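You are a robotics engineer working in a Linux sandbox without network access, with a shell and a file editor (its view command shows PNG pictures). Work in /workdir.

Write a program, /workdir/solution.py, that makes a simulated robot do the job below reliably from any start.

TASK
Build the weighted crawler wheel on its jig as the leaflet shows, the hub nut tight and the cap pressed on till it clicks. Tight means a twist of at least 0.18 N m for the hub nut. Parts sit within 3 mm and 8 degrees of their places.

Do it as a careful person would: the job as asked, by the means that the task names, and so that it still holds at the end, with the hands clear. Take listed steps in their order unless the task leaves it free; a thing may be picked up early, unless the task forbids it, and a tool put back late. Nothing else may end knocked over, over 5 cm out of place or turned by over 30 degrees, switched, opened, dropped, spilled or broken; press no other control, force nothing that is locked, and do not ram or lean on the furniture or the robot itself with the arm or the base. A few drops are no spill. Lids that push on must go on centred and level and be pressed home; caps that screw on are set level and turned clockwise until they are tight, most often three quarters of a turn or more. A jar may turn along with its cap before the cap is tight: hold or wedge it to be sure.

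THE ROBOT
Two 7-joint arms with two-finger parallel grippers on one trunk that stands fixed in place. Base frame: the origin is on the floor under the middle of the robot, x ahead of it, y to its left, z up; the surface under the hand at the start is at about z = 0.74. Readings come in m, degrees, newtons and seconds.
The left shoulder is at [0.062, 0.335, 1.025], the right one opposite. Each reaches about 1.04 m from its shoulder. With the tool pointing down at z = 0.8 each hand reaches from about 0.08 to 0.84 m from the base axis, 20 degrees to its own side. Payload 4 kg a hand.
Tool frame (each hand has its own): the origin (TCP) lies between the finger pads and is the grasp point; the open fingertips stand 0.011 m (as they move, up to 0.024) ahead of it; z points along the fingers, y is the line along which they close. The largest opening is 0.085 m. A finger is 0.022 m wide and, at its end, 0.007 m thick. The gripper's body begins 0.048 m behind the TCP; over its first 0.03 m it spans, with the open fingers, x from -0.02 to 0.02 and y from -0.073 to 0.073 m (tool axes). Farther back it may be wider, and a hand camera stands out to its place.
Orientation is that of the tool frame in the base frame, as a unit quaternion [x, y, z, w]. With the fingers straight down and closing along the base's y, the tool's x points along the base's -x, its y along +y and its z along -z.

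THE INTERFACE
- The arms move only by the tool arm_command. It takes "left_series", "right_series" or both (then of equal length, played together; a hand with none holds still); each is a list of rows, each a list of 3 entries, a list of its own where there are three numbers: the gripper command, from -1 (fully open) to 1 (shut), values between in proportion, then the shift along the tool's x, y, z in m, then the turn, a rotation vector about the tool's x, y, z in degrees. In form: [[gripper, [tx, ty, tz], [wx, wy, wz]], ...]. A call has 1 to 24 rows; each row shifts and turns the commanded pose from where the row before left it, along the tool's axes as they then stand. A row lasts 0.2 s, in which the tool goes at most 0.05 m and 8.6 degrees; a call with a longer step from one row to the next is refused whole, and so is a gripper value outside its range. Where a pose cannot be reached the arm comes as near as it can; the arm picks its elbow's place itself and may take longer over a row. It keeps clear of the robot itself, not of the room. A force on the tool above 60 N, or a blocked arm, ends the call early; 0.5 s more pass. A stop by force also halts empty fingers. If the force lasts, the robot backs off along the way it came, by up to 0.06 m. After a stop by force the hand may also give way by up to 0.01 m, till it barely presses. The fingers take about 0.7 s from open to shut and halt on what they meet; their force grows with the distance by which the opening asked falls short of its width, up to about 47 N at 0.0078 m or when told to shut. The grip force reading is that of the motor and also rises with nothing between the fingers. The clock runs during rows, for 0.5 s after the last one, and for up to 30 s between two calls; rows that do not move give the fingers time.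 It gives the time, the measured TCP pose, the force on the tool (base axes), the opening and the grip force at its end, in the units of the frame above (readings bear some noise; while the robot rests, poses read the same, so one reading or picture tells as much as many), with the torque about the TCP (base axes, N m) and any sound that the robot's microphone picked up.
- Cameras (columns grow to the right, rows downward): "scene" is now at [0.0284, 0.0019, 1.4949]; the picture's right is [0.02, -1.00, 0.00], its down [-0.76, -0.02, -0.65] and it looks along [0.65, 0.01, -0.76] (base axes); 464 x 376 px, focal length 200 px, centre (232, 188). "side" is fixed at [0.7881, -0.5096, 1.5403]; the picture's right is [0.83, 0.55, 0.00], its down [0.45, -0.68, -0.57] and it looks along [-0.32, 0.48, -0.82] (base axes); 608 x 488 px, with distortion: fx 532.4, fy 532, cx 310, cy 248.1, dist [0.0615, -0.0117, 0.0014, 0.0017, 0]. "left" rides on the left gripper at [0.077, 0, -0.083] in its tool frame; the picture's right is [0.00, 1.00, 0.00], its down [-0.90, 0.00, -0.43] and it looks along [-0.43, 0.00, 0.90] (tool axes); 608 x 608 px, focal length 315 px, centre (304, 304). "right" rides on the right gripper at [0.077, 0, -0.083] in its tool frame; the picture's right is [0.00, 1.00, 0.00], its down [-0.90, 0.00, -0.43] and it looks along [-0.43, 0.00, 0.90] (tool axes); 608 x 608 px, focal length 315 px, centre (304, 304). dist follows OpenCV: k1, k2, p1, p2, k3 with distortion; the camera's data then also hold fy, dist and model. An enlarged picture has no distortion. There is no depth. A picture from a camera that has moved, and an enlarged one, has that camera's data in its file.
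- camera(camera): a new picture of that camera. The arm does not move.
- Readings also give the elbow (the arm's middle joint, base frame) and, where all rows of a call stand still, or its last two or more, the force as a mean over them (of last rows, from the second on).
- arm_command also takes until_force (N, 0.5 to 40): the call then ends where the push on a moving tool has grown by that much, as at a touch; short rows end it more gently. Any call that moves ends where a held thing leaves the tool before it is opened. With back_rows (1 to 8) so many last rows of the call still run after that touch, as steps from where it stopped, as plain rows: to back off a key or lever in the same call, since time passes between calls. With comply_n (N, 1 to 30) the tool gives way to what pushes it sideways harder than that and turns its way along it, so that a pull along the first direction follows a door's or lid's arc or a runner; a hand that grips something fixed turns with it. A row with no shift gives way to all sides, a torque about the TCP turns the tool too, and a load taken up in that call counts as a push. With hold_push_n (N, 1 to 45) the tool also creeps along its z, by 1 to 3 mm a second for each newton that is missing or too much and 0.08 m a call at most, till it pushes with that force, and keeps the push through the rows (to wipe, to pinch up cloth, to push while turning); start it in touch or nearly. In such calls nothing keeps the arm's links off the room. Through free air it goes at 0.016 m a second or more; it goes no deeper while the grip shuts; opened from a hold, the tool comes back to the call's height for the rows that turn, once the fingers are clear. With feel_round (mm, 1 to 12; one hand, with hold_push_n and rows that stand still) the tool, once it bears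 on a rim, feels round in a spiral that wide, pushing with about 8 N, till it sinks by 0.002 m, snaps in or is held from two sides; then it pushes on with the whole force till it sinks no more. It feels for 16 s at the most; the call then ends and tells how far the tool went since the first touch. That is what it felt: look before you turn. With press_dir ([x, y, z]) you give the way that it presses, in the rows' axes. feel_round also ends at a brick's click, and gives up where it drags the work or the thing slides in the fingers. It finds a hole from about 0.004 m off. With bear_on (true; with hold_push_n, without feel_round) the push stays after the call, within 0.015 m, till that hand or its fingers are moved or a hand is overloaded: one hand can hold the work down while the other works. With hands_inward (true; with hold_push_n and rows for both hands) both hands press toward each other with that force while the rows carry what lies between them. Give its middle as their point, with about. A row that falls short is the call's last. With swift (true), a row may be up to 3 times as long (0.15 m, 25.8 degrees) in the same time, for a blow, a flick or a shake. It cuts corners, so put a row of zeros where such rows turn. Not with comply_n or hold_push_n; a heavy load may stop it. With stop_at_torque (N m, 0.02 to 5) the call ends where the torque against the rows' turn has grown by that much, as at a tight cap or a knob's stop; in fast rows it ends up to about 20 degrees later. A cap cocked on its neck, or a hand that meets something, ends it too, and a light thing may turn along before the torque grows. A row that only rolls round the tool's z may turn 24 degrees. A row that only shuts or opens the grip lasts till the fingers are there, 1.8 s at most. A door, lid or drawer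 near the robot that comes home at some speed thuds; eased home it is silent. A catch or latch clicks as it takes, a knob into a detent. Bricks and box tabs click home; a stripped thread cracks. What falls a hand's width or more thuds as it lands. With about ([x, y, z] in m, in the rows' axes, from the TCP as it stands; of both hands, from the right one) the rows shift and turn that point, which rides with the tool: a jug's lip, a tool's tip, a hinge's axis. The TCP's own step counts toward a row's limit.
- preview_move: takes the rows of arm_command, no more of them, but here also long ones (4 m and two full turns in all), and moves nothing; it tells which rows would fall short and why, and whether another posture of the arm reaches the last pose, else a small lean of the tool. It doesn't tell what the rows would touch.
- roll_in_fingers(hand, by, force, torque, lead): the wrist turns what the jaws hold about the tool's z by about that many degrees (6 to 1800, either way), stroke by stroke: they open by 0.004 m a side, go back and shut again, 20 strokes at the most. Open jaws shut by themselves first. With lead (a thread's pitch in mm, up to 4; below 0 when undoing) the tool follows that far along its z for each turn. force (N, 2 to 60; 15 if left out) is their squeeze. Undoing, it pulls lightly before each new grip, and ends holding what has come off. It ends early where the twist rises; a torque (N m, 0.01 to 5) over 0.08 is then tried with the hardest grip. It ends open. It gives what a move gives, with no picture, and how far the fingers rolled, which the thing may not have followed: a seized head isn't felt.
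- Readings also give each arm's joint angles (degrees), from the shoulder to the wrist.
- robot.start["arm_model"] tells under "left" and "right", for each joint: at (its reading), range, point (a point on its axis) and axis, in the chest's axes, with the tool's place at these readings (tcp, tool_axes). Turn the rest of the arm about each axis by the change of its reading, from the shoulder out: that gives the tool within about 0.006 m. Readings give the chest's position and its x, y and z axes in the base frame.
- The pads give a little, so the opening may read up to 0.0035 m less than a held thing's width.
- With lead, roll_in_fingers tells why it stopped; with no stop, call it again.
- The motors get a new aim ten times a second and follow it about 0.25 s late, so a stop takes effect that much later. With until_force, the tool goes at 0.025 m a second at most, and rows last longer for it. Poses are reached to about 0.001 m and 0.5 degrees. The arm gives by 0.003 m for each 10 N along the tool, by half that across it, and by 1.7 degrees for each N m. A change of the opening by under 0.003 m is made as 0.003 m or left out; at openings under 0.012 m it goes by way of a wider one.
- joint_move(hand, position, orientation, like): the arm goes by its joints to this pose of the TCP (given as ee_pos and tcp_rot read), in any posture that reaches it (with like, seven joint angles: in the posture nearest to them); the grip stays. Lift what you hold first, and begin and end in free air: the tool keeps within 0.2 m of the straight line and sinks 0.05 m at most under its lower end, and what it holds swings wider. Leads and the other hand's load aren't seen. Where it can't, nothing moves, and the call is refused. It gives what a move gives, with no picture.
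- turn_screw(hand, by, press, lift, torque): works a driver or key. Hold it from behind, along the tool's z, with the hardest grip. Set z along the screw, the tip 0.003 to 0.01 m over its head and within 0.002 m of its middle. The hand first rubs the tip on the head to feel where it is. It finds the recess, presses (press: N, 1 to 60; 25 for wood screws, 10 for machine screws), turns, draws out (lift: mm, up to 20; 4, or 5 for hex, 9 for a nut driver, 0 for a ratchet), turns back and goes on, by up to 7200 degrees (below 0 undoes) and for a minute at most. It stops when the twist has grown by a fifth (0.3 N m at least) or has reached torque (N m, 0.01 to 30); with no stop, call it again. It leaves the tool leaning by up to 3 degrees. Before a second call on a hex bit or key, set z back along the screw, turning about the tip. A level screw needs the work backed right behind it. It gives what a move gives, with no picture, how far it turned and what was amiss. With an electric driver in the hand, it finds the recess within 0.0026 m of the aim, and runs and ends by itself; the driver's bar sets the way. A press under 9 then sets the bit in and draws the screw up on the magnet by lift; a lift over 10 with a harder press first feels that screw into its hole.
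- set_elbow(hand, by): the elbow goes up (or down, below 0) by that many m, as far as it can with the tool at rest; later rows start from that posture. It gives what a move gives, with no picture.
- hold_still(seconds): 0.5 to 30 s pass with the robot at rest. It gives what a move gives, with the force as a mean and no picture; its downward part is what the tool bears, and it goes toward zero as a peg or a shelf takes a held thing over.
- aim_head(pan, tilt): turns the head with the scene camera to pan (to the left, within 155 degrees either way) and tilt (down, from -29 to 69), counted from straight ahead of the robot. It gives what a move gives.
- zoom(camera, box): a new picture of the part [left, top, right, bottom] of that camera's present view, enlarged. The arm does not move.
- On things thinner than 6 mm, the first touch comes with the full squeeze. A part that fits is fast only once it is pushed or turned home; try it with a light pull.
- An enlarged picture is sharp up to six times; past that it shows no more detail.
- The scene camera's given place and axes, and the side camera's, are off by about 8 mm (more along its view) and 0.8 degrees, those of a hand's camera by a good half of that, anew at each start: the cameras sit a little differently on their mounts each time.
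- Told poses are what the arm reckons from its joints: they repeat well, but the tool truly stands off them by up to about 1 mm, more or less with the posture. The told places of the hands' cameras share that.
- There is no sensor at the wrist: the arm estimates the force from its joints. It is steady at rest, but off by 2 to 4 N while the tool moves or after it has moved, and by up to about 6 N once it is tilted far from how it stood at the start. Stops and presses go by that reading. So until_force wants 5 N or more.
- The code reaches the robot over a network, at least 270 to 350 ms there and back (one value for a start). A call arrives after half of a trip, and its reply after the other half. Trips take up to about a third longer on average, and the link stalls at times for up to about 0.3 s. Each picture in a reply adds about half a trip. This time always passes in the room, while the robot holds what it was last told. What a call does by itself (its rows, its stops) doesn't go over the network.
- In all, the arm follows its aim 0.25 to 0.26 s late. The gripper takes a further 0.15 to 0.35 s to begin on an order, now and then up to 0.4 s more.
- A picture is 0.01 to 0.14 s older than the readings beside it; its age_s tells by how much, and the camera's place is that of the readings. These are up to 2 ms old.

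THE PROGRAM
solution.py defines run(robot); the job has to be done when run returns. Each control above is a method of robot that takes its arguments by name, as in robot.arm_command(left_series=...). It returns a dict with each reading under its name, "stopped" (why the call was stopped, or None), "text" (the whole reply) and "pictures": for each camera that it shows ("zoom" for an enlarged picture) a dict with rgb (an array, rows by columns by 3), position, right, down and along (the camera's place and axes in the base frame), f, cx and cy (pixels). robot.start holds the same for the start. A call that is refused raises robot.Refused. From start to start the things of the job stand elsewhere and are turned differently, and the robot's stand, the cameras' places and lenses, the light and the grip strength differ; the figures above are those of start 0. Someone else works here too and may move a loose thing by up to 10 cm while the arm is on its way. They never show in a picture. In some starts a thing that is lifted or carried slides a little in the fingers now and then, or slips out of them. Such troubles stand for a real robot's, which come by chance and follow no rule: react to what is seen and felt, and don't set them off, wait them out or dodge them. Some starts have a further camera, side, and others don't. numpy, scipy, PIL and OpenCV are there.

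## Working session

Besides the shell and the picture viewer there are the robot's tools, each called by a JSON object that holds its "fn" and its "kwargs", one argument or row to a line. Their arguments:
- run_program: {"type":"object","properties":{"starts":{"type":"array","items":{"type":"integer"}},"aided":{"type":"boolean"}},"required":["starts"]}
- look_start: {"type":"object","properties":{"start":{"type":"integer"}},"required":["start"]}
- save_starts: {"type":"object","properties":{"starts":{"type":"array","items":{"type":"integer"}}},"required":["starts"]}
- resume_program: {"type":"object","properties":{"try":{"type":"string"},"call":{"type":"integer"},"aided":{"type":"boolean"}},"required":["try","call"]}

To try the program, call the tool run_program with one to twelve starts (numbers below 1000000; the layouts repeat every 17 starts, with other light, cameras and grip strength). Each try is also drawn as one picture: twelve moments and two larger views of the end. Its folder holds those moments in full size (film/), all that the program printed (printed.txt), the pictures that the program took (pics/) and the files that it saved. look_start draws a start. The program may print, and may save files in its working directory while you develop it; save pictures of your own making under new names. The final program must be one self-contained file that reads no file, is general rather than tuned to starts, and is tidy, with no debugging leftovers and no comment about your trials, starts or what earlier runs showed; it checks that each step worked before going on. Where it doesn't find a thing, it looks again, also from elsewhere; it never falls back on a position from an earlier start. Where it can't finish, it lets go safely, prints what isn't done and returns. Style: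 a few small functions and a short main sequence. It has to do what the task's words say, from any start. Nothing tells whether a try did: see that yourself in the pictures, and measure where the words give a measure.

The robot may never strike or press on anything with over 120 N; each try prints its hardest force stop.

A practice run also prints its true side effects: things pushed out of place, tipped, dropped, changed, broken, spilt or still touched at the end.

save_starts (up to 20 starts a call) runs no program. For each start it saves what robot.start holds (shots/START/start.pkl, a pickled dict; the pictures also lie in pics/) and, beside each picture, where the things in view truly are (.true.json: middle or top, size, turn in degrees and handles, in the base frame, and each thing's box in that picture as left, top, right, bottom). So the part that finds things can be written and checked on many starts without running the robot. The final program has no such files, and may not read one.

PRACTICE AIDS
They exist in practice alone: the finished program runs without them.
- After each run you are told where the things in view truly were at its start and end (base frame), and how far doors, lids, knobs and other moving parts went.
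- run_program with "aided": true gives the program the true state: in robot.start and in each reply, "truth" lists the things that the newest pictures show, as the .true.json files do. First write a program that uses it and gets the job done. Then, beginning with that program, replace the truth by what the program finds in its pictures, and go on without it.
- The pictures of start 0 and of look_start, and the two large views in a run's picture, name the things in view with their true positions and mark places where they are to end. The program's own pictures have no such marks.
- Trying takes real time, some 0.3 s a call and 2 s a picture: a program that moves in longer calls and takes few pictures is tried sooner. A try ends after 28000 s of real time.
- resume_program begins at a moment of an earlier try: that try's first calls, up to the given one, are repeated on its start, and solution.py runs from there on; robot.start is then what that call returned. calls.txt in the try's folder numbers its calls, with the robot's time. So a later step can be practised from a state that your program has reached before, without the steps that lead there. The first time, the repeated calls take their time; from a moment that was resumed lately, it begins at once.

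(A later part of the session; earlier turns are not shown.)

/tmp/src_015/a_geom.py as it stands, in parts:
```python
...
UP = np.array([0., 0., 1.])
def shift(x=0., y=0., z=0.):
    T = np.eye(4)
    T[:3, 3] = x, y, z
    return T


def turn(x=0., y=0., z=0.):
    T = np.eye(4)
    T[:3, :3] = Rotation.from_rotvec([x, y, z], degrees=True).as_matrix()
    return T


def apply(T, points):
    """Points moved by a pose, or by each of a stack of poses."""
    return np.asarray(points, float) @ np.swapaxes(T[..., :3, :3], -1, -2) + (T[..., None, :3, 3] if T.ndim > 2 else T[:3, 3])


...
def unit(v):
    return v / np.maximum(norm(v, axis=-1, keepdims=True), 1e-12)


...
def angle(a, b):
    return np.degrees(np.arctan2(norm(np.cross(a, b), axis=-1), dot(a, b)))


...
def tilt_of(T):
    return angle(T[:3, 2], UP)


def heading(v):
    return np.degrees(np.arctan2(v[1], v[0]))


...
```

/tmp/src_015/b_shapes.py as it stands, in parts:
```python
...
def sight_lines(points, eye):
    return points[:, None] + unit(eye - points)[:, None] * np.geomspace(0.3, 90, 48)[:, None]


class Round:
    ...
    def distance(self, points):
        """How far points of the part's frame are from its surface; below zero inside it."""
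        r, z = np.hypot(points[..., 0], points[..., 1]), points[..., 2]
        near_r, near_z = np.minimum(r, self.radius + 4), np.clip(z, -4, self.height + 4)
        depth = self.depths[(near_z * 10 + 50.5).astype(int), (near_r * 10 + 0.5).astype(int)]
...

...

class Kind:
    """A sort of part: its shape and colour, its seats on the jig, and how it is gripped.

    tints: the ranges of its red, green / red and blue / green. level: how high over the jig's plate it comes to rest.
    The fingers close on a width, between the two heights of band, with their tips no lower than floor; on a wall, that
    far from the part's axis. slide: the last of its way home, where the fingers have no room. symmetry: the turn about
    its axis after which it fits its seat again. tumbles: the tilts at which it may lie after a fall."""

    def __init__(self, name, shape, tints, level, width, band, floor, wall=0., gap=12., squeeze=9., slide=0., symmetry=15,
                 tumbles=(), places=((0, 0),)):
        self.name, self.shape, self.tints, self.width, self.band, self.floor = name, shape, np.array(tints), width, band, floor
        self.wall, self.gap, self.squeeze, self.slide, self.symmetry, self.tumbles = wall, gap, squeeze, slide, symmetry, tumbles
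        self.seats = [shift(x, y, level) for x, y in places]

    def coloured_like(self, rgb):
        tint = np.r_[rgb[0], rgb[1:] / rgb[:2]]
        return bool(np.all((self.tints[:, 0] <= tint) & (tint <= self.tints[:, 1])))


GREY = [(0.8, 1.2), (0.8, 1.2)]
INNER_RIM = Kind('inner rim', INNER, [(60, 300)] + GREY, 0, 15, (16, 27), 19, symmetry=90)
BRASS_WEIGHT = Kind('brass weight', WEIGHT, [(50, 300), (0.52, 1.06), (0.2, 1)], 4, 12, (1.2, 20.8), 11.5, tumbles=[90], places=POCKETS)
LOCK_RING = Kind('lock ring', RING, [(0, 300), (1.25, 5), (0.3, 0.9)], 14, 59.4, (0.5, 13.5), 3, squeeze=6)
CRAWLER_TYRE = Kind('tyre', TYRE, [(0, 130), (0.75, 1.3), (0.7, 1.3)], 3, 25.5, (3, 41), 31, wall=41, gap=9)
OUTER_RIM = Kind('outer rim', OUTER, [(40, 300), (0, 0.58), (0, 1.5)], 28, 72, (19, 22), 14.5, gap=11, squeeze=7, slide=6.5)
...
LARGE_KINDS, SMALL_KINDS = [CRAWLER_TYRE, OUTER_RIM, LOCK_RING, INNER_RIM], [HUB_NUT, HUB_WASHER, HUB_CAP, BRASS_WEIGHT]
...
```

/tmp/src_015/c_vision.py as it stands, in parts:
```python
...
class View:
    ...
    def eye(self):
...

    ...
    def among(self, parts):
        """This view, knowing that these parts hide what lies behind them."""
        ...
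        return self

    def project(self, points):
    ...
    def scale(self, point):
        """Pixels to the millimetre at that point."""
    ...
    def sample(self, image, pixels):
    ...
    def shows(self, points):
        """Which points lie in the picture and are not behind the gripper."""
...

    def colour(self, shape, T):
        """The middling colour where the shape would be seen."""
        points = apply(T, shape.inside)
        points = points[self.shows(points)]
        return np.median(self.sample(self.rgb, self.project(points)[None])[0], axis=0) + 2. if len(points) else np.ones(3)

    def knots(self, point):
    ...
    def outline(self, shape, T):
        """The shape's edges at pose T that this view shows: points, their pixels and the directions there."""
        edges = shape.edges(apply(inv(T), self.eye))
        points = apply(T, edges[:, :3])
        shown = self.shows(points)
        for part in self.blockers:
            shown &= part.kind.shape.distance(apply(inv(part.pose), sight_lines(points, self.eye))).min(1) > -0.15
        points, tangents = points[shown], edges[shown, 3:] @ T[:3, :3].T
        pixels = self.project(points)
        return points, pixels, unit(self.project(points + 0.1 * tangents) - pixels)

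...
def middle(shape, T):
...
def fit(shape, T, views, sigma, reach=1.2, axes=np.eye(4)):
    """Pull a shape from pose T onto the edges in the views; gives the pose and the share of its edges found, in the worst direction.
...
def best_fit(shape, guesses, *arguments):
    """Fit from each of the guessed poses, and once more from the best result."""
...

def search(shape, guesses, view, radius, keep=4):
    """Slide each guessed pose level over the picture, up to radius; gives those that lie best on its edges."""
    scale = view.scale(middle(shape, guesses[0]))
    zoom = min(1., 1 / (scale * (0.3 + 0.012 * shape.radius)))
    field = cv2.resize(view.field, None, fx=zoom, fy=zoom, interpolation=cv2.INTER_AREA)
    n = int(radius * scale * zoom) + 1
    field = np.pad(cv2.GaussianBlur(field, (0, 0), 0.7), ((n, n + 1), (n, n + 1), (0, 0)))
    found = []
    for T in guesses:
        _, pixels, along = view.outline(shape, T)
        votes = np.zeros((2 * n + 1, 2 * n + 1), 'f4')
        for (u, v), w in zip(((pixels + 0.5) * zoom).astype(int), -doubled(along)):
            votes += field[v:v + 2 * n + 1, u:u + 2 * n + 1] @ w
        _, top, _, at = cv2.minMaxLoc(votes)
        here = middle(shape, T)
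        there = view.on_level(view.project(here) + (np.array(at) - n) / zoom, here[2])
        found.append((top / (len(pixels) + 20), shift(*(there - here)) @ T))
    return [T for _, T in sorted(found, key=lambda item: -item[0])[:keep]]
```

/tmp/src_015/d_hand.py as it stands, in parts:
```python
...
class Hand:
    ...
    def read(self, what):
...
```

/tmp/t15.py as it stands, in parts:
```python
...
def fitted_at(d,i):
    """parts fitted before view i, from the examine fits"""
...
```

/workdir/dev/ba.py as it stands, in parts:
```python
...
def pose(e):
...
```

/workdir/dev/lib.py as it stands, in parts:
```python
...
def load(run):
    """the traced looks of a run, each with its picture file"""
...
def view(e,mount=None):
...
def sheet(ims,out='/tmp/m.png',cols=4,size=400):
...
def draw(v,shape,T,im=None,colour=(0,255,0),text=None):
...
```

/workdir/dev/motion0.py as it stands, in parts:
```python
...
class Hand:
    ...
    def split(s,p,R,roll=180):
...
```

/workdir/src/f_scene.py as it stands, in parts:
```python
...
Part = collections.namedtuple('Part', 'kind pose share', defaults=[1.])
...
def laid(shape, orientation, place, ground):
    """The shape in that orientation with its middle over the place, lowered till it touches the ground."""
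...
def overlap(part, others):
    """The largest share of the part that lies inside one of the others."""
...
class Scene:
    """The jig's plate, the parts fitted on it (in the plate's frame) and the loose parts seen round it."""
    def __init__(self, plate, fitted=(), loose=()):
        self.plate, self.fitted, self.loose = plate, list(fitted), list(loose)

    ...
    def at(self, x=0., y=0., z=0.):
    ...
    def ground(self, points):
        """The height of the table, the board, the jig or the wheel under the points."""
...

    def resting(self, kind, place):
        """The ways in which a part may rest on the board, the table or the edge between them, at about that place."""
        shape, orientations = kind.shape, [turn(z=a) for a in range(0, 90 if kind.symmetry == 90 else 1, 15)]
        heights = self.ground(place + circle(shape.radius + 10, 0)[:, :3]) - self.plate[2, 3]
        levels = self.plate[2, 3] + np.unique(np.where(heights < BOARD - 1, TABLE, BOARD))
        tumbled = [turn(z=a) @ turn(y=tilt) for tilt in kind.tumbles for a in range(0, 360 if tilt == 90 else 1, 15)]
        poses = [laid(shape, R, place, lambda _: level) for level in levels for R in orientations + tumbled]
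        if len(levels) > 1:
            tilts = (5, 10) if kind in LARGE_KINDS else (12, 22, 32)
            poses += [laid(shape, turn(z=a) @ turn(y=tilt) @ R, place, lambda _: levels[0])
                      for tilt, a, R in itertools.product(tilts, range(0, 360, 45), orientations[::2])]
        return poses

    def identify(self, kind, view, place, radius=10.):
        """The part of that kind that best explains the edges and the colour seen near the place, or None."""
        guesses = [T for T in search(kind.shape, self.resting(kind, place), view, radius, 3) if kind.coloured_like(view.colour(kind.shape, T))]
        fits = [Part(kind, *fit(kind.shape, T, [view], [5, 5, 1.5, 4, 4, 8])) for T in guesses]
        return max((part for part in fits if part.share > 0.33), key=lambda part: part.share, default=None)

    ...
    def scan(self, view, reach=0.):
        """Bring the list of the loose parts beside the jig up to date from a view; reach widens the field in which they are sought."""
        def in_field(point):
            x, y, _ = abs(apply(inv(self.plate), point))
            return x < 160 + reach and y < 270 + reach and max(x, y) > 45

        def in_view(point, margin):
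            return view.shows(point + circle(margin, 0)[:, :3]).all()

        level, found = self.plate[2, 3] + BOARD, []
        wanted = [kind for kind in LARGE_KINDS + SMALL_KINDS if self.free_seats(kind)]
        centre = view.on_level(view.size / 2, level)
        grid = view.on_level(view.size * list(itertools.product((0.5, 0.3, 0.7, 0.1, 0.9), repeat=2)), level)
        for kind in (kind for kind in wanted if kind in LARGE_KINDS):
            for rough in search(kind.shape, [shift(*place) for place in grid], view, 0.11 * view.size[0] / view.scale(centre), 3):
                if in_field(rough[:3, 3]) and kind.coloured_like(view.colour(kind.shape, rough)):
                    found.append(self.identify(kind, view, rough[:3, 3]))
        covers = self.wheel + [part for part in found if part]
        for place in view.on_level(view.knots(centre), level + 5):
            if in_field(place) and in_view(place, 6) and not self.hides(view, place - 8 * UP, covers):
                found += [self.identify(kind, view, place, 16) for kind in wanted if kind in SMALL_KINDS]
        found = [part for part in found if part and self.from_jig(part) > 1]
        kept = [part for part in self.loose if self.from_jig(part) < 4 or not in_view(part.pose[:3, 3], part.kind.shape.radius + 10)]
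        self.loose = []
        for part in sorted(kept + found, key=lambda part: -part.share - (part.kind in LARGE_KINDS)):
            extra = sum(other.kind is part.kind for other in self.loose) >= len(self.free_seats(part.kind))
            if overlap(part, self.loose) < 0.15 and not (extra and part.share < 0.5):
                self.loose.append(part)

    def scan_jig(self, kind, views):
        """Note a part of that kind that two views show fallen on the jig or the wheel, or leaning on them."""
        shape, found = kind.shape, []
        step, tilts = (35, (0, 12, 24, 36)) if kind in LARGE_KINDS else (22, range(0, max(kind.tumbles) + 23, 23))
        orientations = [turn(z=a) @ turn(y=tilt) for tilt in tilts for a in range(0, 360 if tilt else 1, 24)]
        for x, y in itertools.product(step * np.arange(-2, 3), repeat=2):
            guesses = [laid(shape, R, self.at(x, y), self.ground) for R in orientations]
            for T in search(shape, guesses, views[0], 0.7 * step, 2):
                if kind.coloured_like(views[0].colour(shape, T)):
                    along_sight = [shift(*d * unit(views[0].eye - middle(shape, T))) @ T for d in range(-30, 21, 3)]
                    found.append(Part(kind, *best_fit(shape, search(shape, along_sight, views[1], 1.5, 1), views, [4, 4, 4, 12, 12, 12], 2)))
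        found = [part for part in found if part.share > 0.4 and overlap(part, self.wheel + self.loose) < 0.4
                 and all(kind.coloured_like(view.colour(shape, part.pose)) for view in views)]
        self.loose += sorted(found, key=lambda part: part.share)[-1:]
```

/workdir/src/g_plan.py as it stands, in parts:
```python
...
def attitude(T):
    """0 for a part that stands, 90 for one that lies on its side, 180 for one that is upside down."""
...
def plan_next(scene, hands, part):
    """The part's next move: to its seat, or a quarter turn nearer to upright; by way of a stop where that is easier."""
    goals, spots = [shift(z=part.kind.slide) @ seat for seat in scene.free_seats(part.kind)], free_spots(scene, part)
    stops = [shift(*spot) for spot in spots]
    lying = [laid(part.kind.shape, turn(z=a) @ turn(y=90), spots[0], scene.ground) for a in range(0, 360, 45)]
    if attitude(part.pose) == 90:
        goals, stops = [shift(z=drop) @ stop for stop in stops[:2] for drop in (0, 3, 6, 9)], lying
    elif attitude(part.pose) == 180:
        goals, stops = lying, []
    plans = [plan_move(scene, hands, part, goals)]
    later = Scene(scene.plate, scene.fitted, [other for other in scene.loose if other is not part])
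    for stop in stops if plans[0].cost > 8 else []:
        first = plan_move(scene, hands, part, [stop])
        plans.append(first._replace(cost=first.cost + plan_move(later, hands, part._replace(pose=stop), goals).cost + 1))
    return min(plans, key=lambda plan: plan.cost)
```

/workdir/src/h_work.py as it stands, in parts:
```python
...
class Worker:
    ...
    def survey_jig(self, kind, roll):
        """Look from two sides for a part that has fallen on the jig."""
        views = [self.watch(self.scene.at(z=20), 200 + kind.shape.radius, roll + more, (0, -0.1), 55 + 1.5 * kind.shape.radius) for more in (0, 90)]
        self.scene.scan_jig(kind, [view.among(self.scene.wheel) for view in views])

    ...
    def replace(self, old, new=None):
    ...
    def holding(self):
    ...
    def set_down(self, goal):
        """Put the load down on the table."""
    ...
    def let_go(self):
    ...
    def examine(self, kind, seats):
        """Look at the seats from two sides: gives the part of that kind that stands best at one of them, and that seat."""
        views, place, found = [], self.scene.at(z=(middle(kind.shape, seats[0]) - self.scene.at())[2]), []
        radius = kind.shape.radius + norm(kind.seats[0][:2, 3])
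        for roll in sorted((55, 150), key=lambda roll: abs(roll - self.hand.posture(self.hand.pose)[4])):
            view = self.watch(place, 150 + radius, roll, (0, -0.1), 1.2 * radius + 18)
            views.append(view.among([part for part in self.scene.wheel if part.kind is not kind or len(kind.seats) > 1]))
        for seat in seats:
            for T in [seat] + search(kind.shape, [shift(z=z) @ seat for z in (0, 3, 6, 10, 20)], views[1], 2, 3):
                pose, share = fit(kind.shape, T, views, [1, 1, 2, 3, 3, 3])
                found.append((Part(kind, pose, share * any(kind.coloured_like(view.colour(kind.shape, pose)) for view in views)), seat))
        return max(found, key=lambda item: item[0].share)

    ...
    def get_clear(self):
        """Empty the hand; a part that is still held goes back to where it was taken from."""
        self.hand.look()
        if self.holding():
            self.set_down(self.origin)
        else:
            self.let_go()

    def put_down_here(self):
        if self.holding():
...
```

```bash
cd /workdir; cp -r src /tmp/src_016; python3 - <<'E'
def sub(f,a,b):
    s=open(f).read(); assert s.count(a)==1,(f,a,s.count(a)); open(f,'w').write(s.replace(a,b))
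f='src/b_shapes.py'
sub(f,"0, 15, (16, 27), 19, symmetry=90)","0, 15, (16, 27), 19, symmetry=90, tumbles=[118])")
sub(f,"(0.5, 13.5), 3, squeeze=6)","(0.5, 13.5), 3, squeeze=6, tumbles=[90])")
sub(f,"31, wall=41, gap=9)","31, wall=41, gap=9, tumbles=[90])")
sub(f,'''        self.wall, self.gap, self.squeeze, self.slide, self.symmetry, self.tumbles = wall, gap, squeeze, slide, symmetry, tumbles
''','''        self.wall, self.gap, self.squeeze, self.slide, self.symmetry = wall, gap, squeeze, slide, symmetry
        self.tumbled = tilted(tumbles, 15)
''')
sub(f,'''class Kind:''','''def tilted(tilts, step):
    """Orientations with those tilts, leaning to all sides in steps of that many degrees."""
    return [turn(z=a) @ turn(y=tilt) for tilt in tilts for a in range(0, 360 if tilt % 180 else 1, step)]


class Kind:''')
f='src/f_scene.py'
sub(f,'''        tumbled = [turn(z=a) @ turn(y=tilt) for tilt in kind.tumbles for a in range(0, 360 if tilt == 90 else 1, 15)]
        poses = [laid(shape, R, place, lambda _: level) for level in levels for R in orientations + tumbled]
        if len(levels) > 1:
            tilts = (5, 10) if kind in LARGE_KINDS else (12, 22, 32)
            poses += [laid(shape, turn(z=a) @ turn(y=tilt) @ R, place, lambda _: levels[0])
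                      for tilt, a, R in itertools.product(tilts, range(0, 360, 45), orientations[::2])]
''','''        poses = [laid(shape, R, place, lambda _: level) for level in levels for R in orientations + kind.tumbled]
        if len(levels) > 1:
            leans = tilted((5, 10) if kind in LARGE_KINDS else (12, 22, 32), 45)
            poses += [laid(shape, lean @ R, place, lambda _: levels[0]) for lean in leans for R in orientations[::2]]
''')
sub(f,'''        for kind in (kind for kind in wanted if kind in LARGE_KINDS):
            for rough in search(kind.shape, [shift(*place) for place in grid], view, 0.11 * view.size[0] / view.scale(centre), 3):
                if in_field(rough[:3, 3]) and kind.coloured_like(view.colour(kind.shape, rough)):
                    found.append(self.identify(kind, view, rough[:3, 3]))
''','''        for kind in (kind for kind in wanted if kind in LARGE_KINDS):
            for orientations in [[np.eye(4)]] + [kind.tumbled] * (kind in self.fallen and bool(kind.tumbled)):
                guesses = [laid(kind.shape, R, place, lambda _: level) for place in grid for R in orientations]
                for rough in search(kind.shape, guesses, view, 0.11 * view.size[0] / view.scale(centre), 3):
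                    if in_field(rough[:3, 3]) and kind.coloured_like(view.colour(kind.shape, rough)):
                        found.append(self.identify(kind, view, middle(kind.shape, rough)))
''')
sub(f,"self.plate, self.fitted, self.loose = plate, list(fitted), list(loose)","self.plate, self.fitted, self.loose, self.fallen = plate, list(fitted), list(loose), set()")
sub(f,'''        step, tilts = (35, (0, 12, 24, 36)) if kind in LARGE_KINDS else (22, range(0, max(kind.tumbles) + 23, 23))
        orientations = [turn(z=a) @ turn(y=tilt) for tilt in tilts for a in range(0, 360 if tilt else 1, 24)]
''','''        step, orientations = (35, tilted(range(0, 121, 13), 18)) if kind in LARGE_KINDS else (22, tilted(np.arange(0, 181, 22.5), 24))
''')
f='src/g_plan.py'
sub(f,'''    lying = [laid(part.kind.shape, turn(z=a) @ turn(y=90), spots[0], scene.ground) for a in range(0, 360, 45)]
    if attitude(part.pose) == 90:
        goals, stops = [shift(z=drop) @ stop for stop in stops[:2] for drop in (0, 3, 6, 9)], lying
''','''    lying, leaning = ([laid(part.kind.shape, R, spots[0], scene.ground) for R in tilted(tilts, 45)] for tilts in ([90], [20, 40]))
    if attitude(part.pose) == 90 and part.kind in LARGE_KINDS:
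        goals, stops = stops + leaning, []
    elif attitude(part.pose) == 90:
        goals, stops = [shift(z=drop) @ stop for stop in stops[:2] for drop in (0, 3, 6, 9)], lying
''')
E
cat > /tmp/t24.py <<'E'
exec(open('/tmp/t23.py').read().split("jobs=[")[0])
def job2(a):
    run,i=a; d=load(run); e=d['log'][i]; sc=Scene(e['plate']); sc.fallen={INNER_RIM}; t0=time.process_time(); sc.scan(view(e),e['radius']-120); t1=time.process_time()
    out='%d %.0fs'%(i,t1-t0)
    for p in sc.loose:
        if p.kind is INNER_RIM:
            plan=plan_next(sc,[Hand(R,'left'),Hand(R,'right')],p); T=p.pose@plan.grasp
            out+=' '+str(((middle(p.kind.shape,p.pose)-sc.at()).round().astype(int).tolist(),round(tilt_of(p.pose)),round(float(p.share),2)))+' cost %.1f lean %.0f/%.0f goal %s tilt %.0f %.0fs'%(plan.cost,angle(T[:3,2],-UP),angle((plan.goal@plan.grasp)[:3,2],-UP),(plan.goal[:3,3]-sc.at()).round(),tilt_of(plan.goal),time.process_time()-t1)
    return out
jobs=[]
for run in ('016_start32','016_start38','016_start25'):
    d=load(run); idx=[e['i'] for e in d['log'][-32:] if e['radius']==109]; jobs+=[(run,tuple(idx[k:k+2]),'OUTER_RIM',None) for k in (0,2,4)]
d=load('016_start33'); j2=[('016_start33',e['i']) for e in d['log'][-32:] if e['radius'] in (120,160,220) and view(e).shows((e['plate'][:3,3]+[1,141,8])[None])[0]]
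with ProcessPoolExecutor(2) as ex:
    for r in ex.map(job,jobs): print(r)
    for r in ex.map(job2,j2): print(r)
E
OMP_NUM_THREADS=1 python3 /tmp/t24.py
```

```text
32 (208, 209) outer rim n7 37s
32 (218, 219) outer rim n7 38s
32 (228, 229) outer rim n7 37s
38 (131, 132) outer rim n7 38s
38 (141, 142) outer rim n7 39s
38 (151, 152) outer rim n7 39s
25 (191, 192) outer rim n7 33s
25 (201, 202) outer rim n7 35s
25 (211, 212) outer rim n7 40s
36 5s
37 3s
38 5s
39 4s
50 7s
51 5s
52 5s
53 5s
56 9s
57 7s
58 6s
59 6s
60 11s
63 7s ([0, 139, 8], 120, 0.63) cost 5.6 lean 45/77 goal [ 35. 125. -10.] tilt 0 1s
```

```bash
cd /workdir; cat > /tmp/t25.py <<'E'
exec(open('/tmp/t15.py').read().split("if __name__")[0])
ims=[]
for run,idx,X,tilt,kind in (('016_start32',(208,209),[74.9,3.5,21.4],66,OUTER_RIM),('016_start38',(131,132),[60.9,-38.6,22.4],74,OUTER_RIM),('016_start25',(191,192),[-47,-59.4,21.3],66,OUTER_RIM),('016_start33',(57,58),[1,140.8,8.5],118,INNER_RIM)):
    d=load(run); E=[d['log'][i] for i in idx]; sc=Scene(E[0]['plate'],fitted_at(d,idx[0])); vs=[view(e).among(sc.wheel) for e in E]; sh=kind.shape
    X=sc.at()+X
    G=[shift(*(X-middle(sh,R)))@R for R in tilted([tilt],10)]
    pose,share=best_fit(sh,G,vs,[2,2,2,6,6,6],2)
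    print(run,middle(sh,pose)-sc.at(),tilt_of(pose),heading(pose[:3,2]),share,[(v.colour(sh,pose),kind.coloured_like(v.colour(sh,pose))) for v in vs],overlap(Part(kind,pose),sc.wheel),'laid dz',(middle(sh,laid(sh,pose,middle(sh,pose),sc.ground))-middle(sh,pose))[2])
    ims+=[draw(v,sh,pose) for v in vs]
sheet(ims,cols=4,size=350)
E
python3 /tmp/t25.py
```

```text
016_start32 [75.47  3.13 20.97] 65.79204283131713 7.292182005625872 0.5172041481752525 [(array([108.,  32.,  21.]), True), (array([114.,  21.,  13.]), True)] 0.0 laid dz 1.751796561667902
016_start38 [ 61.27 -38.    21.35] 73.05507372977463 -32.13149384698906 0.39523941511464905 [(array([61. , 41.5, 32. ]), False), (array([117.5,  25. ,  15. ]), True)] 0.0 laid dz 0.7544553310498259
016_start25 [-47.04 -58.89  21.2 ] 65.8627441017736 -135.95028152211123 0.5171317192404556 [(array([120.,  27.,  16.]), True), (array([154.,  31.,  22.]), True)] 0.0 laid dz 2.1398339113053453
016_start33 [  0.68 139.95   7.2 ] 118.0540218311775 88.88965285431352 0.444198707845808 [(array([144., 110.,  80.]), False), (array([149. , 113.5,  81.5]), False)] 0 laid dz 0.5531391214200312
```

View /tmp/m.png

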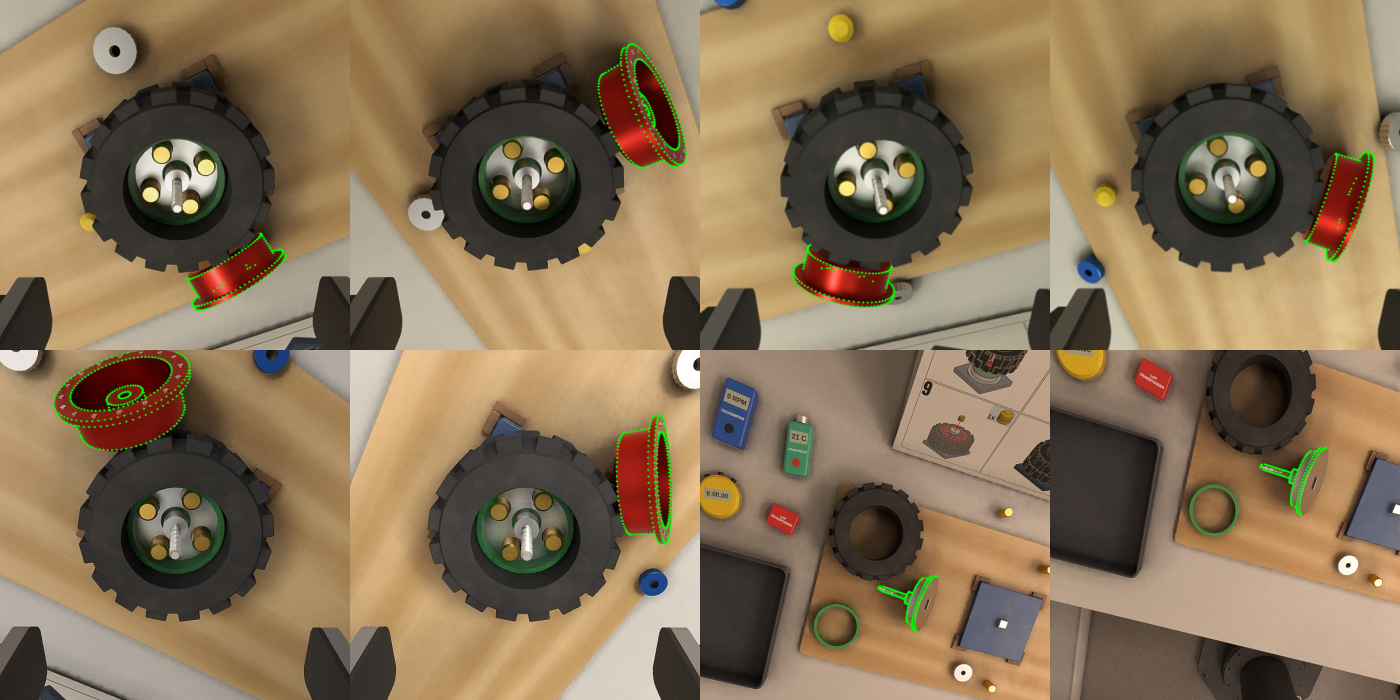

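```bash
cd /workdir; python3 - <<'E'
def sub(f,a,b,n=1):
    s=open(f).read(); assert s.count(a)==n,(f,a,s.count(a)); open(f,'w').write(s.replace(a,b))
f='src/b_shapes.py'
sub(f,'''
    def coloured_like(self, rgb):
        tint = np.r_[rgb[0], rgb[1:] / rgb[:2]]
        return bool(np.all((self.tints[:, 0] <= tint) & (tint <= self.tints[:, 1])))
''','')
f='src/c_vision.py'
sub(f,'''    def colour(self, shape, T):
        """The middling colour where the shape would be seen."""
        points = apply(T, shape.inside)
        points = points[self.shows(points)]
        return np.median(self.sample(self.rgb, self.project(points)[None])[0], axis=0) + 2. if len(points) else np.ones(3)
''','''    def uncovered(self, points):
        """Which points are shown, and not hidden by the known parts."""
        shown = self.shows(points)
        for part in self.blockers:
            shown &= part.kind.shape.distance(apply(inv(part.pose), sight_lines(points, self.eye))).min(1) > -0.15
        return shown

    def has_colour(self, kind, T):
        """Whether the middling colour fits a part of that kind at pose T. On its side, the inner rim mirrors any colour."""
        points = apply(T, kind.shape.inside)
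        points = points[self.uncovered(points)]
        if not len(points):
            return False
        rgb = np.median(self.sample(self.rgb, self.project(points)[None])[0], axis=0) + 2.
        tint = np.r_[rgb[0], rgb[1:] / rgb[:2]]
        return all((kind.tints[:, 0] <= tint) & (tint <= kind.tints[:, 1])) or (kind is INNER_RIM and tilt_of(T) > 55)
''')
sub(f,'''        shown = self.shows(points)
        for part in self.blockers:
            shown &= part.kind.shape.distance(apply(inv(part.pose), sight_lines(points, self.eye))).min(1) > -0.15
        points, tangents''','''        shown = self.uncovered(points)
        points, tangents''')
f='src/f_scene.py'
sub(f,"kind.coloured_like(view.colour(kind.shape, T))","view.has_colour(kind, T)")
sub(f,"kind.coloured_like(view.colour(kind.shape, rough))","view.has_colour(kind, rough)")
sub(f,"kind.coloured_like(views[0].colour(shape, T))","views[0].has_colour(kind, T)")
sub(f,"all(kind.coloured_like(view.colour(shape, part.pose)) for view in views)","all(view.has_colour(kind, part.pose) for view in views)")
sub(f,"orientations + kind.tumbled]","orientations + self.tumbled(kind)]")
sub(f,"in [[np.eye(4)]] + [kind.tumbled] * (kind in self.fallen and bool(kind.tumbled)):","in filter(None, ([np.eye(4)], self.tumbled(kind))):")
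sub(f,'''    def resting(''','''    def tumbled(self, kind):
        """Small parts may lie over at any time; large ones only after a fall."""
        return kind.tumbled if kind in SMALL_KINDS or kind in self.fallen else []

    def resting(''')
sub(f,'''        for x, y in itertools.product(step * np.arange(-2, 3), repeat=2):
            guesses = [laid(shape, R, self.at(x, y), self.ground) for R in orientations]
            for T in search(shape, guesses, views[0], 0.7 * step, 2):
                if views[0].has_colour(kind, T):
                    along_sight = [shift(*d * unit(views[0].eye - middle(shape, T))) @ T for d in range(-30, 21, 3)]
                    found.append(Part(kind, *best_fit(shape, search(shape, along_sight, views[1], 1.5, 1), views, [4, 4, 4, 12, 12, 12], 2)))
''','''        for x, y in itertools.product(step * np.arange(-2, 3), repeat=2):
            first, second = sorted(views, key=lambda view: norm(view.eye - self.at(x, y)))
            guesses = [laid(shape, R, self.at(x, y), lambda hull: self.ground(hull[hull[:, 2].argmin()])) for R in orientations]
            for T in search(shape, guesses, first, 0.7 * step, 3):
                if first.has_colour(kind, T):
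                    along_sight = [shift(*d * unit(first.eye - middle(shape, T))) @ T for d in range(-30, 31, 3)]
                    found.append(Part(kind, *best_fit(shape, search(shape, along_sight, second, 1.5, 1), views, [4, 4, 4, 12, 12, 12], 2)))
''')
sub(f,"part.share > 0.4 and overlap","part.share > 0.35 and overlap")
f='src/h_work.py'
sub(f,"any(kind.coloured_like(view.colour(kind.shape, pose)) for view in views)","any(view.has_colour(kind, pose) for view in views)")
sub(f,"55 + 1.5 * kind.shape.radius","60 + 2 * kind.shape.radius")
sub(f,'''        if self.holding():
            self.set_down(self.origin)
        else:
            self.let_go()
''','''        if self.holding():
            return self.set_down(self.origin)
        if self.load:
            self.scene.fallen.add(self.load.kind)
        self.let_go()
''')
E
OMP_NUM_THREADS=1 python3 /tmp/t24.py;  OMP_NUM_THREADS=1 python3 /tmp/t23.py
```

```text
32 (208, 209) outer rim n7 33s
32 (218, 219) outer rim n7 34s
32 (228, 229) outer rim n7 32s
38 (131, 132) outer rim n7 34s
38 (141, 142) outer rim n7 33s
38 (151, 152) outer rim n7 33s
25 (191, 192) outer rim n7 36s
25 (201, 202) outer rim n7 37s
25 (211, 212) outer rim n7 38s
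36 5s
37 3s
38 4s ([1, 140, 8], 118, 0.49) cost 12.1 lean 50/77 goal [ -35. -125.  -10.] tilt 0 1s
39 4s ([1, 139, 8], 118, 0.36) cost 3.5 lean 43/77 goal [  35. -125.  -10.] tilt 0 1s
50 6s ([1, 140, 8], 119, 0.61) cost 12.4 lean 51/77 goal [ -35. -125.  -10.] tilt 0 1s
51 6s
52 5s ([1, 140, 8], 118, 0.46) cost 12.5 lean 51/77 goal [ -35. -125.  -10.] tilt 0 1s
53 5s ([0, 140, 8], 119, 0.51) cost 5.8 lean 44/77 goal [   0. -175.  -10.] tilt 0 1s
56 10s ([1, 140, 8], 118, 0.39) cost 17.7 lean 51/60 goal [  27. -192.    2.] tilt 20 1s
57 8s ([1, 140, 8], 117, 0.48) cost 11.2 lean 49/77 goal [ -35. -125.  -10.] tilt 0 1s
58 6s ([1, 140, 8], 118, 0.49) cost 11.9 lean 50/77 goal [ -35. -125.  -10.] tilt 0 1s
59 6s ([1, 140, 8], 118, 0.5) cost 12.2 lean 50/77 goal [ -35. -125.  -10.] tilt 0 1s
60 11s
63 8s ([0, 139, 8], 120, 0.63) cost 5.6 lean 45/77 goal [ 35. 125. -10.] tilt 0 1s
33 (82, 83) brass weight n3 10s ([-24, 2, 20], 77, 0.64) cost 2.5 room 1.5 lean 35 goal [  35. -125.  -10.] 1s
33 (96, 97) brass weight n3 11s ([-23, 2, 18], 67, 0.45) cost 2.6 room 2.7 lean 18 goal [-70. 125. -10.] 1s
33 (96, 87) brass weight n3 10s ([-23, 2, 20], 77, 0.49) cost 2.6 room 1.3 lean 35 goal [  35. -125.  -10.] 1s
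38 (71, 72) brass weight n3 10s ([4, 17, 21], 70, 0.43) cost 6.5 room 0.9 lean 42 goal [ 35. 125. -10.] 1s
38 (98, 97) brass weight n4 11s ([4, 17, 21], 70, 0.42) cost 5.3 room 0.7 lean 41 goal [ 35. 125. -10.] 1s
25 (158, 142) tyre n6 22s ([17, 75, 63], 117, 0.36) cost 7.8 room 4.8 lean 84 goal [ -70. -125.  -10.] 1s
25 (155, 158) tyre n6 21s ([29, 53, 39], 116, 0.36) cost 97.3 room -3.7 lean 80 goal [ -70. -125.  -10.] 1s
30 (231, 232) hub washer n8 13s ([2, -17, 41], 90, 0.7) cost 99.2 room -3.7 lean 22 goal [ -70. -121.   -0.] 14s
32 (244, 245) hub washer n8 12s ([4, 18, 41], 51, 0.89) cost 82.0 room -3.4 lean 44 goal [ 0.  0. 43.] 1s
```

```bash
cd /workdir; python3 - <<'E'
def sub(f,a,b,n=1):
    s=open(f).read(); assert s.count(a)==n,(f,a,s.count(a)); open(f,'w').write(s.replace(a,b))
f='src/c_vision.py'
sub(f,"def search(shape, guesses, view, radius, keep=4):","def search(shape, guesses, view, radius, keep=4, blur=1.):")
sub(f,"(scale * (0.3 + 0.012 * shape.radius))","(scale * blur * (0.3 + 0.012 * shape.radius))")
E
cat > /tmp/t26.py <<'E'
exec(open('/tmp/t15.py').read().split("if __name__")[0])
from concurrent.futures import ProcessPoolExecutor
def scan_jig(self, kind, views, blur, reach, keep):
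    shape, found = kind.shape, []
    step, orientations = (35, tilted(range(0, 97, 12), 18)) if kind in LARGE_KINDS else (22, tilted(np.arange(0, 181, 22.5), 24))
    for x, y in itertools.product(step * np.arange(-2, 3), repeat=2):
        first, second = sorted(views, key=lambda view: norm(view.eye - self.at(x, y)))
        guesses = [laid(shape, R, self.at(x, y), lambda hull: self.ground(hull[hull[:, 2].argmin()])) for R in orientations]
        for T in [T for T in search(shape, guesses, first, 0.7 * step, 12, blur) if first.has_colour(kind, T)][:keep]:
            along_sight = [shift(*d * unit(first.eye - middle(shape, T))) @ T for d in range(-30, 31, 3)]
            found.append(Part(kind, *best_fit(shape, search(shape, along_sight, second, 2, 1, blur), views, [4, 4, 4, 12, 12, 12], reach)))
    found = [part for part in found if overlap(part, self.wheel + self.loose) < 0.4 and all(view.has_colour(kind, part.pose) for view in views)]
    return sorted(found,key=lambda p:-p.share)
def job(a):
    (run,idx,kind),opt=a; d=load(run); E=[d['log'][i] for i in idx]; kind=globals()[kind]
    sc=Scene(E[0]['plate'],fitted_at(d,idx[0])); t0=time.process_time()
    f=scan_jig(sc,kind,[view(e).among(sc.wheel) for e in E],*opt)
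    return '%s %s %s %s %.0fs'%(opt,run[-2:],idx,kind.name,time.process_time()-t0)+' '+str([((middle(p.kind.shape,p.pose)-sc.at()).round().astype(int).tolist(),round(tilt_of(p.pose)),round(float(p.share),2)) for p in f[:3]])
C=[('016_start32',(208,209),'OUTER_RIM'),('016_start38',(131,132),'OUTER_RIM'),('016_start25',(191,192),'OUTER_RIM'),('015_start25',(158,142),'CRAWLER_TYRE'),('015_start38',(71,72),'BRASS_WEIGHT'),('015_start33',(96,97),'BRASS_WEIGHT')]
if __name__=='__main__':
  with ProcessPoolExecutor(2) as ex:
    for r in ex.map(job,[(c,o) for o in eval(sys.argv[1]) for c in C]): print(r)
E
OMP_NUM_THREADS=1 python3 /tmp/t26.py "[(2,3,3),(3.5,4,3)]"
```

```text
(2, 3, 3) 32 (208, 209) outer rim 35s [([76, 2, 15], 70, 0.25), ([79, 1, 10], 70, 0.18), ([66, 25, 25], 84, 0.11)]
(2, 3, 3) 38 (131, 132) outer rim 37s [([61, -38, 21], 73, 0.41), ([62, -38, 20], 72, 0.18), ([62, -35, 31], 60, 0.17)]
(2, 3, 3) 25 (191, 192) outer rim 34s [([-48, -60, 22], 63, 0.19), ([-48, -60, 22], 63, 0.18), ([-45, -59, 12], 72, 0.17)]
(2, 3, 3) 25 (158, 142) tyre 23s [([-23, -6, 85], 72, 0.26), ([-23, 14, 71], 69, 0.17), ([66, 44, 35], 64, 0.16)]
(2, 3, 3) 38 (71, 72) brass weight 10s [([3, 17, 19], 70, 0.69), ([4, 17, 22], 65, 0.22), ([25, -1, 21], 139, 0.17)]
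(2, 3, 3) 33 (96, 97) brass weight 11s [([-2, -20, 37], 5, 0.41), ([-2, -20, 37], 175, 0.41), ([-23, 1, 30], 96, 0.38)]
(3.5, 4, 3) 32 (208, 209) outer rim 30s [([75, 2, 17], 69, 0.23), ([79, 2, 18], 63, 0.15), ([67, -3, 18], 83, 0.1)]
(3.5, 4, 3) 38 (131, 132) outer rim 33s [([61, -38, 21], 73, 0.38), ([59, -37, 22], 76, 0.25), ([59, -38, 23], 74, 0.19)]
(3.5, 4, 3) 25 (191, 192) outer rim 33s [([-47, -59, 22], 65, 0.23), ([-47, -59, 22], 65, 0.23), ([-47, -59, 21], 64, 0.23)]
(3.5, 4, 3) 25 (158, 142) tyre 23s [([65, 48, 38], 64, 0.23), ([28, 62, 56], 27, 0.22), ([52, 80, 66], 64, 0.2)]
(3.5, 4, 3) 38 (71, 72) brass weight 11s [([-26, -6, 16], 136, 0.16), ([1, -21, 23], 162, 0.15), ([-7, -4, 43], 91, 0.12)]
(3.5, 4, 3) 33 (96, 97) brass weight 11s [([-2, 15, 43], 6, 0.48), ([-2, 15, 43], 174, 0.48), ([-1, -20, 35], 6, 0.42)]
```

```bash
cd /workdir; cat > /tmp/t27.py <<'E'
exec(open('/tmp/t26.py').read().split("if __name__=='__main__':\n  with")[0])
def scan_jig(self, kind, views, blur, reach, rounds):
    shape, found = kind.shape, []
    step, tilts = (35, range(0, 85, 12)) if kind in LARGE_KINDS else (22, range(0, 181, 20))
    sigma=[4, 4, 4, 12, 12, 12]
    for x, y, tilt in itertools.product(step * np.arange(-2, 3), step * np.arange(-2, 3), tilts):
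        first, second = sorted(views, key=lambda view: norm(view.eye - self.at(x, y)))
        guesses = [laid(shape, R, self.at(x, y), lambda hull: self.ground(hull[hull[:, 2].argmin()])) for R in tilted([tilt], 20)]
        T = search(shape, guesses, first, 0.7 * step, 1, blur)[0]
        if first.has_colour(kind, T):
            along_sight = [shift(*d * unit(first.eye - middle(shape, T))) @ T for d in range(-32, 33, 4)]
            found.append(Part(kind, *fit(shape, search(shape, along_sight, second, 2, 1, blur)[0], views, sigma, reach)))
    found = [part for part in found if overlap(part, self.wheel + self.loose) < 0.4 and all(view.has_colour(kind, part.pose) for view in views)]
    found = sorted(found,key=lambda p:-p.share)[:5]
    steps = np.vstack([np.zeros(6), np.diag([3, 3, 3, 6, 6, 6]), -np.diag([3, 3, 3, 6, 6, 6])])
    for _ in range(rounds):
        found = [Part(kind, *best_fit(shape, [shift(*middle(shape, p.pose) + s[:3]) @ turn(*s[3:]) @ shift(*-middle(shape, p.pose)) @ p.pose for s in steps], views, sigma, 2)) for p in found]
    return sorted(found,key=lambda p:-p.share)
C[-1]=('015_start33',(96,87),'BRASS_WEIGHT')
C+=[('016_start32',(218,219),'OUTER_RIM'),('016_start25',(201,202),'OUTER_RIM')]
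if __name__=='__main__':
  with ProcessPoolExecutor(2) as ex:
    for r in ex.map(job,[(c,o) for o in eval(sys.argv[1]) for c in C]): print(r)
E
OMP_NUM_THREADS=1 python3 /tmp/t27.py "[(1,3,2),(2,3,2)]"
```

```text
(1, 3, 2) 32 (208, 209) outer rim 44s [([76, 2, 16], 69, 0.23), ([69, 12, -2], 35, 0.18), ([69, 12, -2], 35, 0.17)]
(1, 3, 2) 38 (131, 132) outer rim 46s [([64, -39, 23], 62, 0.24), ([70, -16, 33], 62, 0.18), ([54, -24, 19], 50, 0.13)]
(1, 3, 2) 25 (191, 192) outer rim 48s [([-47, -59, 21], 66, 0.52), ([-47, -59, 21], 66, 0.52), ([-51, -63, 26], 51, 0.15)]
(1, 3, 2) 25 (158, 142) tyre 36s [([29, 58, 35], 26, 0.78), ([29, 58, 35], 26, 0.78), ([28, 61, 38], 22, 0.31)]
(1, 3, 2) 38 (71, 72) brass weight 20s [([3, 17, 20], 70, 0.76), ([3, 17, 20], 110, 0.76), ([3, 17, 19], 110, 0.76)]
(1, 3, 2) 33 (96, 87) brass weight 19s [([-23, 2, 20], 103, 0.53), ([-23, 2, 20], 103, 0.52), ([-23, 2, 20], 77, 0.52)]
(1, 3, 2) 32 (218, 219) outer rim 42s [([77, 3, 21], 63, 0.38), ([63, 9, 18], 23, 0.15), ([67, 0, 3], 16, 0.14)]
(1, 3, 2) 25 (201, 202) outer rim 42s [([-46, -58, 19], 66, 0.24), ([-43, -47, 18], 86, 0.15), ([-42, -43, 17], 48, 0.12)]
(2, 3, 2) 32 (208, 209) outer rim 42s [([77, 2, 16], 65, 0.37), ([73, 17, -12], 12, 0.17), ([72, 17, -12], 34, 0.16)]
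(2, 3, 2) 38 (131, 132) outer rim 44s [([61, -38, 21], 73, 0.41), ([70, -16, 33], 62, 0.18), ([46, -33, 29], 11, 0.11)]
(2, 3, 2) 25 (191, 192) outer rim 43s [([-47, -59, 21], 66, 0.52), ([-47, -59, 21], 66, 0.52), ([-45, -58, 15], 72, 0.23)]
(2, 3, 2) 25 (158, 142) tyre 32s [([29, 58, 35], 26, 0.78), ([29, 58, 35], 26, 0.78), ([72, 46, 24], 64, 0.31)]
(2, 3, 2) 38 (71, 72) brass weight 17s [([1, -21, 23], 18, 0.24), ([1, -21, 23], 162, 0.24), ([3, -23, 22], 7, 0.22)]
(2, 3, 2) 33 (96, 87) brass weight 18s [([-23, 2, 20], 77, 0.51), ([-23, 2, 20], 103, 0.51), ([-1, -19, 25], 5, 0.44)]
(2, 3, 2) 32 (218, 219) outer rim 40s [([76, 4, 16], 65, 0.35), ([77, 4, 18], 62, 0.27), ([78, 5, 17], 56, 0.22)]
(2, 3, 2) 25 (201, 202) outer rim 40s [([-47, -59, 20], 66, 0.38), ([-45, -64, 10], 68, 0.23), ([-48, -61, 20], 59, 0.22)]
```

```bash
cd /workdir; cat > /tmp/t28.py <<'E'
exec(open('/tmp/t27.py').read().split("if __name__=='__main__':\n  with")[0])
def settle(self, part, views):
    shape = part.kind.shape
    for _ in range(2):
        place = middle(shape, part.pose)
        guesses = [laid(shape, lean @ part.pose, place + step, self.ground) for lean in tilted([0, 7], 90) for step in ((0, 0, 0), (3, 0, 0), (-3, 0, 0), (0, 3, 0), (0, -3, 0))]
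        part = Part(part.kind, *best_fit(shape, [part.pose] + guesses, views, [3, 3, 3, 8, 8, 8], 1.5))
    return part
def scan_jig(self, kind, views, blur, reach, top):
    shape, found = kind.shape, []
    step, tilts = (35, range(0, 85, 12)) if kind in LARGE_KINDS else (22, range(0, 181, 20))
    for x, y, tilt in itertools.product(step * np.arange(-2, 3), step * np.arange(-2, 3), tilts):
        first, second = sorted(views, key=lambda view: norm(view.eye - self.at(x, y)))
        guesses = [laid(shape, R, self.at(x, y), lambda hull: self.ground(hull[hull[:, 2].argmin()])) for R in tilted([tilt], 20)]
        T = search(shape, guesses, first, 0.7 * step, 1, blur if kind in LARGE_KINDS else 1)[0]
        if first.has_colour(kind, T):
            along_sight = [shift(*d * unit(first.eye - middle(shape, T))) @ T for d in range(-32, 33, 4)]
            found.append(Part(kind, *fit(shape, search(shape, along_sight, second, 2, 1, blur if kind in LARGE_KINDS else 1)[0], views, [4, 4, 4, 12, 12, 12], reach)))
    found = [part for part in found if overlap(part, self.wheel + self.loose) < 0.4 and all(view.has_colour(kind, part.pose) for view in views)]
    found = [settle(self, p, views) for p in sorted(found,key=lambda p:-p.share)[:top]]
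    return sorted(found,key=lambda p:-p.share)
C+=[('016_start38',(141,142),'OUTER_RIM'),('016_start38',(151,152),'OUTER_RIM'),('016_start32',(228,229),'OUTER_RIM'),('016_start25',(211,212),'OUTER_RIM')]
if __name__=='__main__':
  with ProcessPoolExecutor(2) as ex:
    for r in ex.map(job,[(c,o) for o in eval(sys.argv[1]) for c in C]): print(r)
E
OMP_NUM_THREADS=1 python3 /tmp/t28.py "[(2,3,4)]"
```

```text
(2, 3, 4) 32 (208, 209) outer rim 49s [([76, 2, 16], 69, 0.25), ([72, 16, -8], 37, 0.14), ([72, 17, -9], 7, 0.14)]
(2, 3, 4) 38 (131, 132) outer rim 49s [([60, -38, 22], 74, 0.31), ([46, -33, 28], 11, 0.11), ([67, -17, 28], 69, 0.11)]
(2, 3, 4) 25 (191, 192) outer rim 53s [([-47, -59, 21], 66, 0.51), ([-47, -60, 23], 62, 0.22), ([-47, -60, 23], 62, 0.21)]
(2, 3, 4) 25 (158, 142) tyre 38s [([29, 58, 35], 26, 0.75), ([29, 58, 35], 26, 0.75), ([55, 20, 54], 69, 0.38)]
(2, 3, 4) 38 (71, 72) brass weight 21s [([3, 17, 19], 70, 0.7), ([3, 17, 19], 110, 0.7), ([4, 17, 21], 70, 0.44)]
(2, 3, 4) 33 (96, 87) brass weight 22s [([-23, 2, 20], 103, 0.53), ([-23, 2, 20], 77, 0.53), ([-23, 2, 20], 77, 0.52)]
(2, 3, 4) 32 (218, 219) outer rim 47s [([77, 4, 21], 61, 0.28), ([76, 4, 15], 70, 0.19), ([80, 6, 7], 71, 0.18)]
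(2, 3, 4) 25 (201, 202) outer rim 49s [([-47, -58, 24], 65, 0.27), ([-49, -61, 21], 60, 0.23), ([-48, -61, 20], 59, 0.22)]
(2, 3, 4) 38 (141, 142) outer rim 51s [([57, -36, 28], 83, 0.23), ([60, -38, 23], 73, 0.2), ([57, -35, 23], 83, 0.18)]
(2, 3, 4) 38 (151, 152) outer rim 51s [([60, -38, 18], 73, 0.2), ([54, -30, 6], 3, 0.14), ([55, -35, 4], 22, 0.13)]
(2, 3, 4) 32 (228, 229) outer rim 47s [([76, 4, 24], 63, 0.23), ([75, 8, 23], 71, 0.16), ([75, 9, 30], 62, 0.14)]
(2, 3, 4) 25 (211, 212) outer rim 51s [([-47, -59, 22], 66, 0.48), ([-47, -59, 22], 66, 0.46), ([-47, -59, 23], 64, 0.29)]
```

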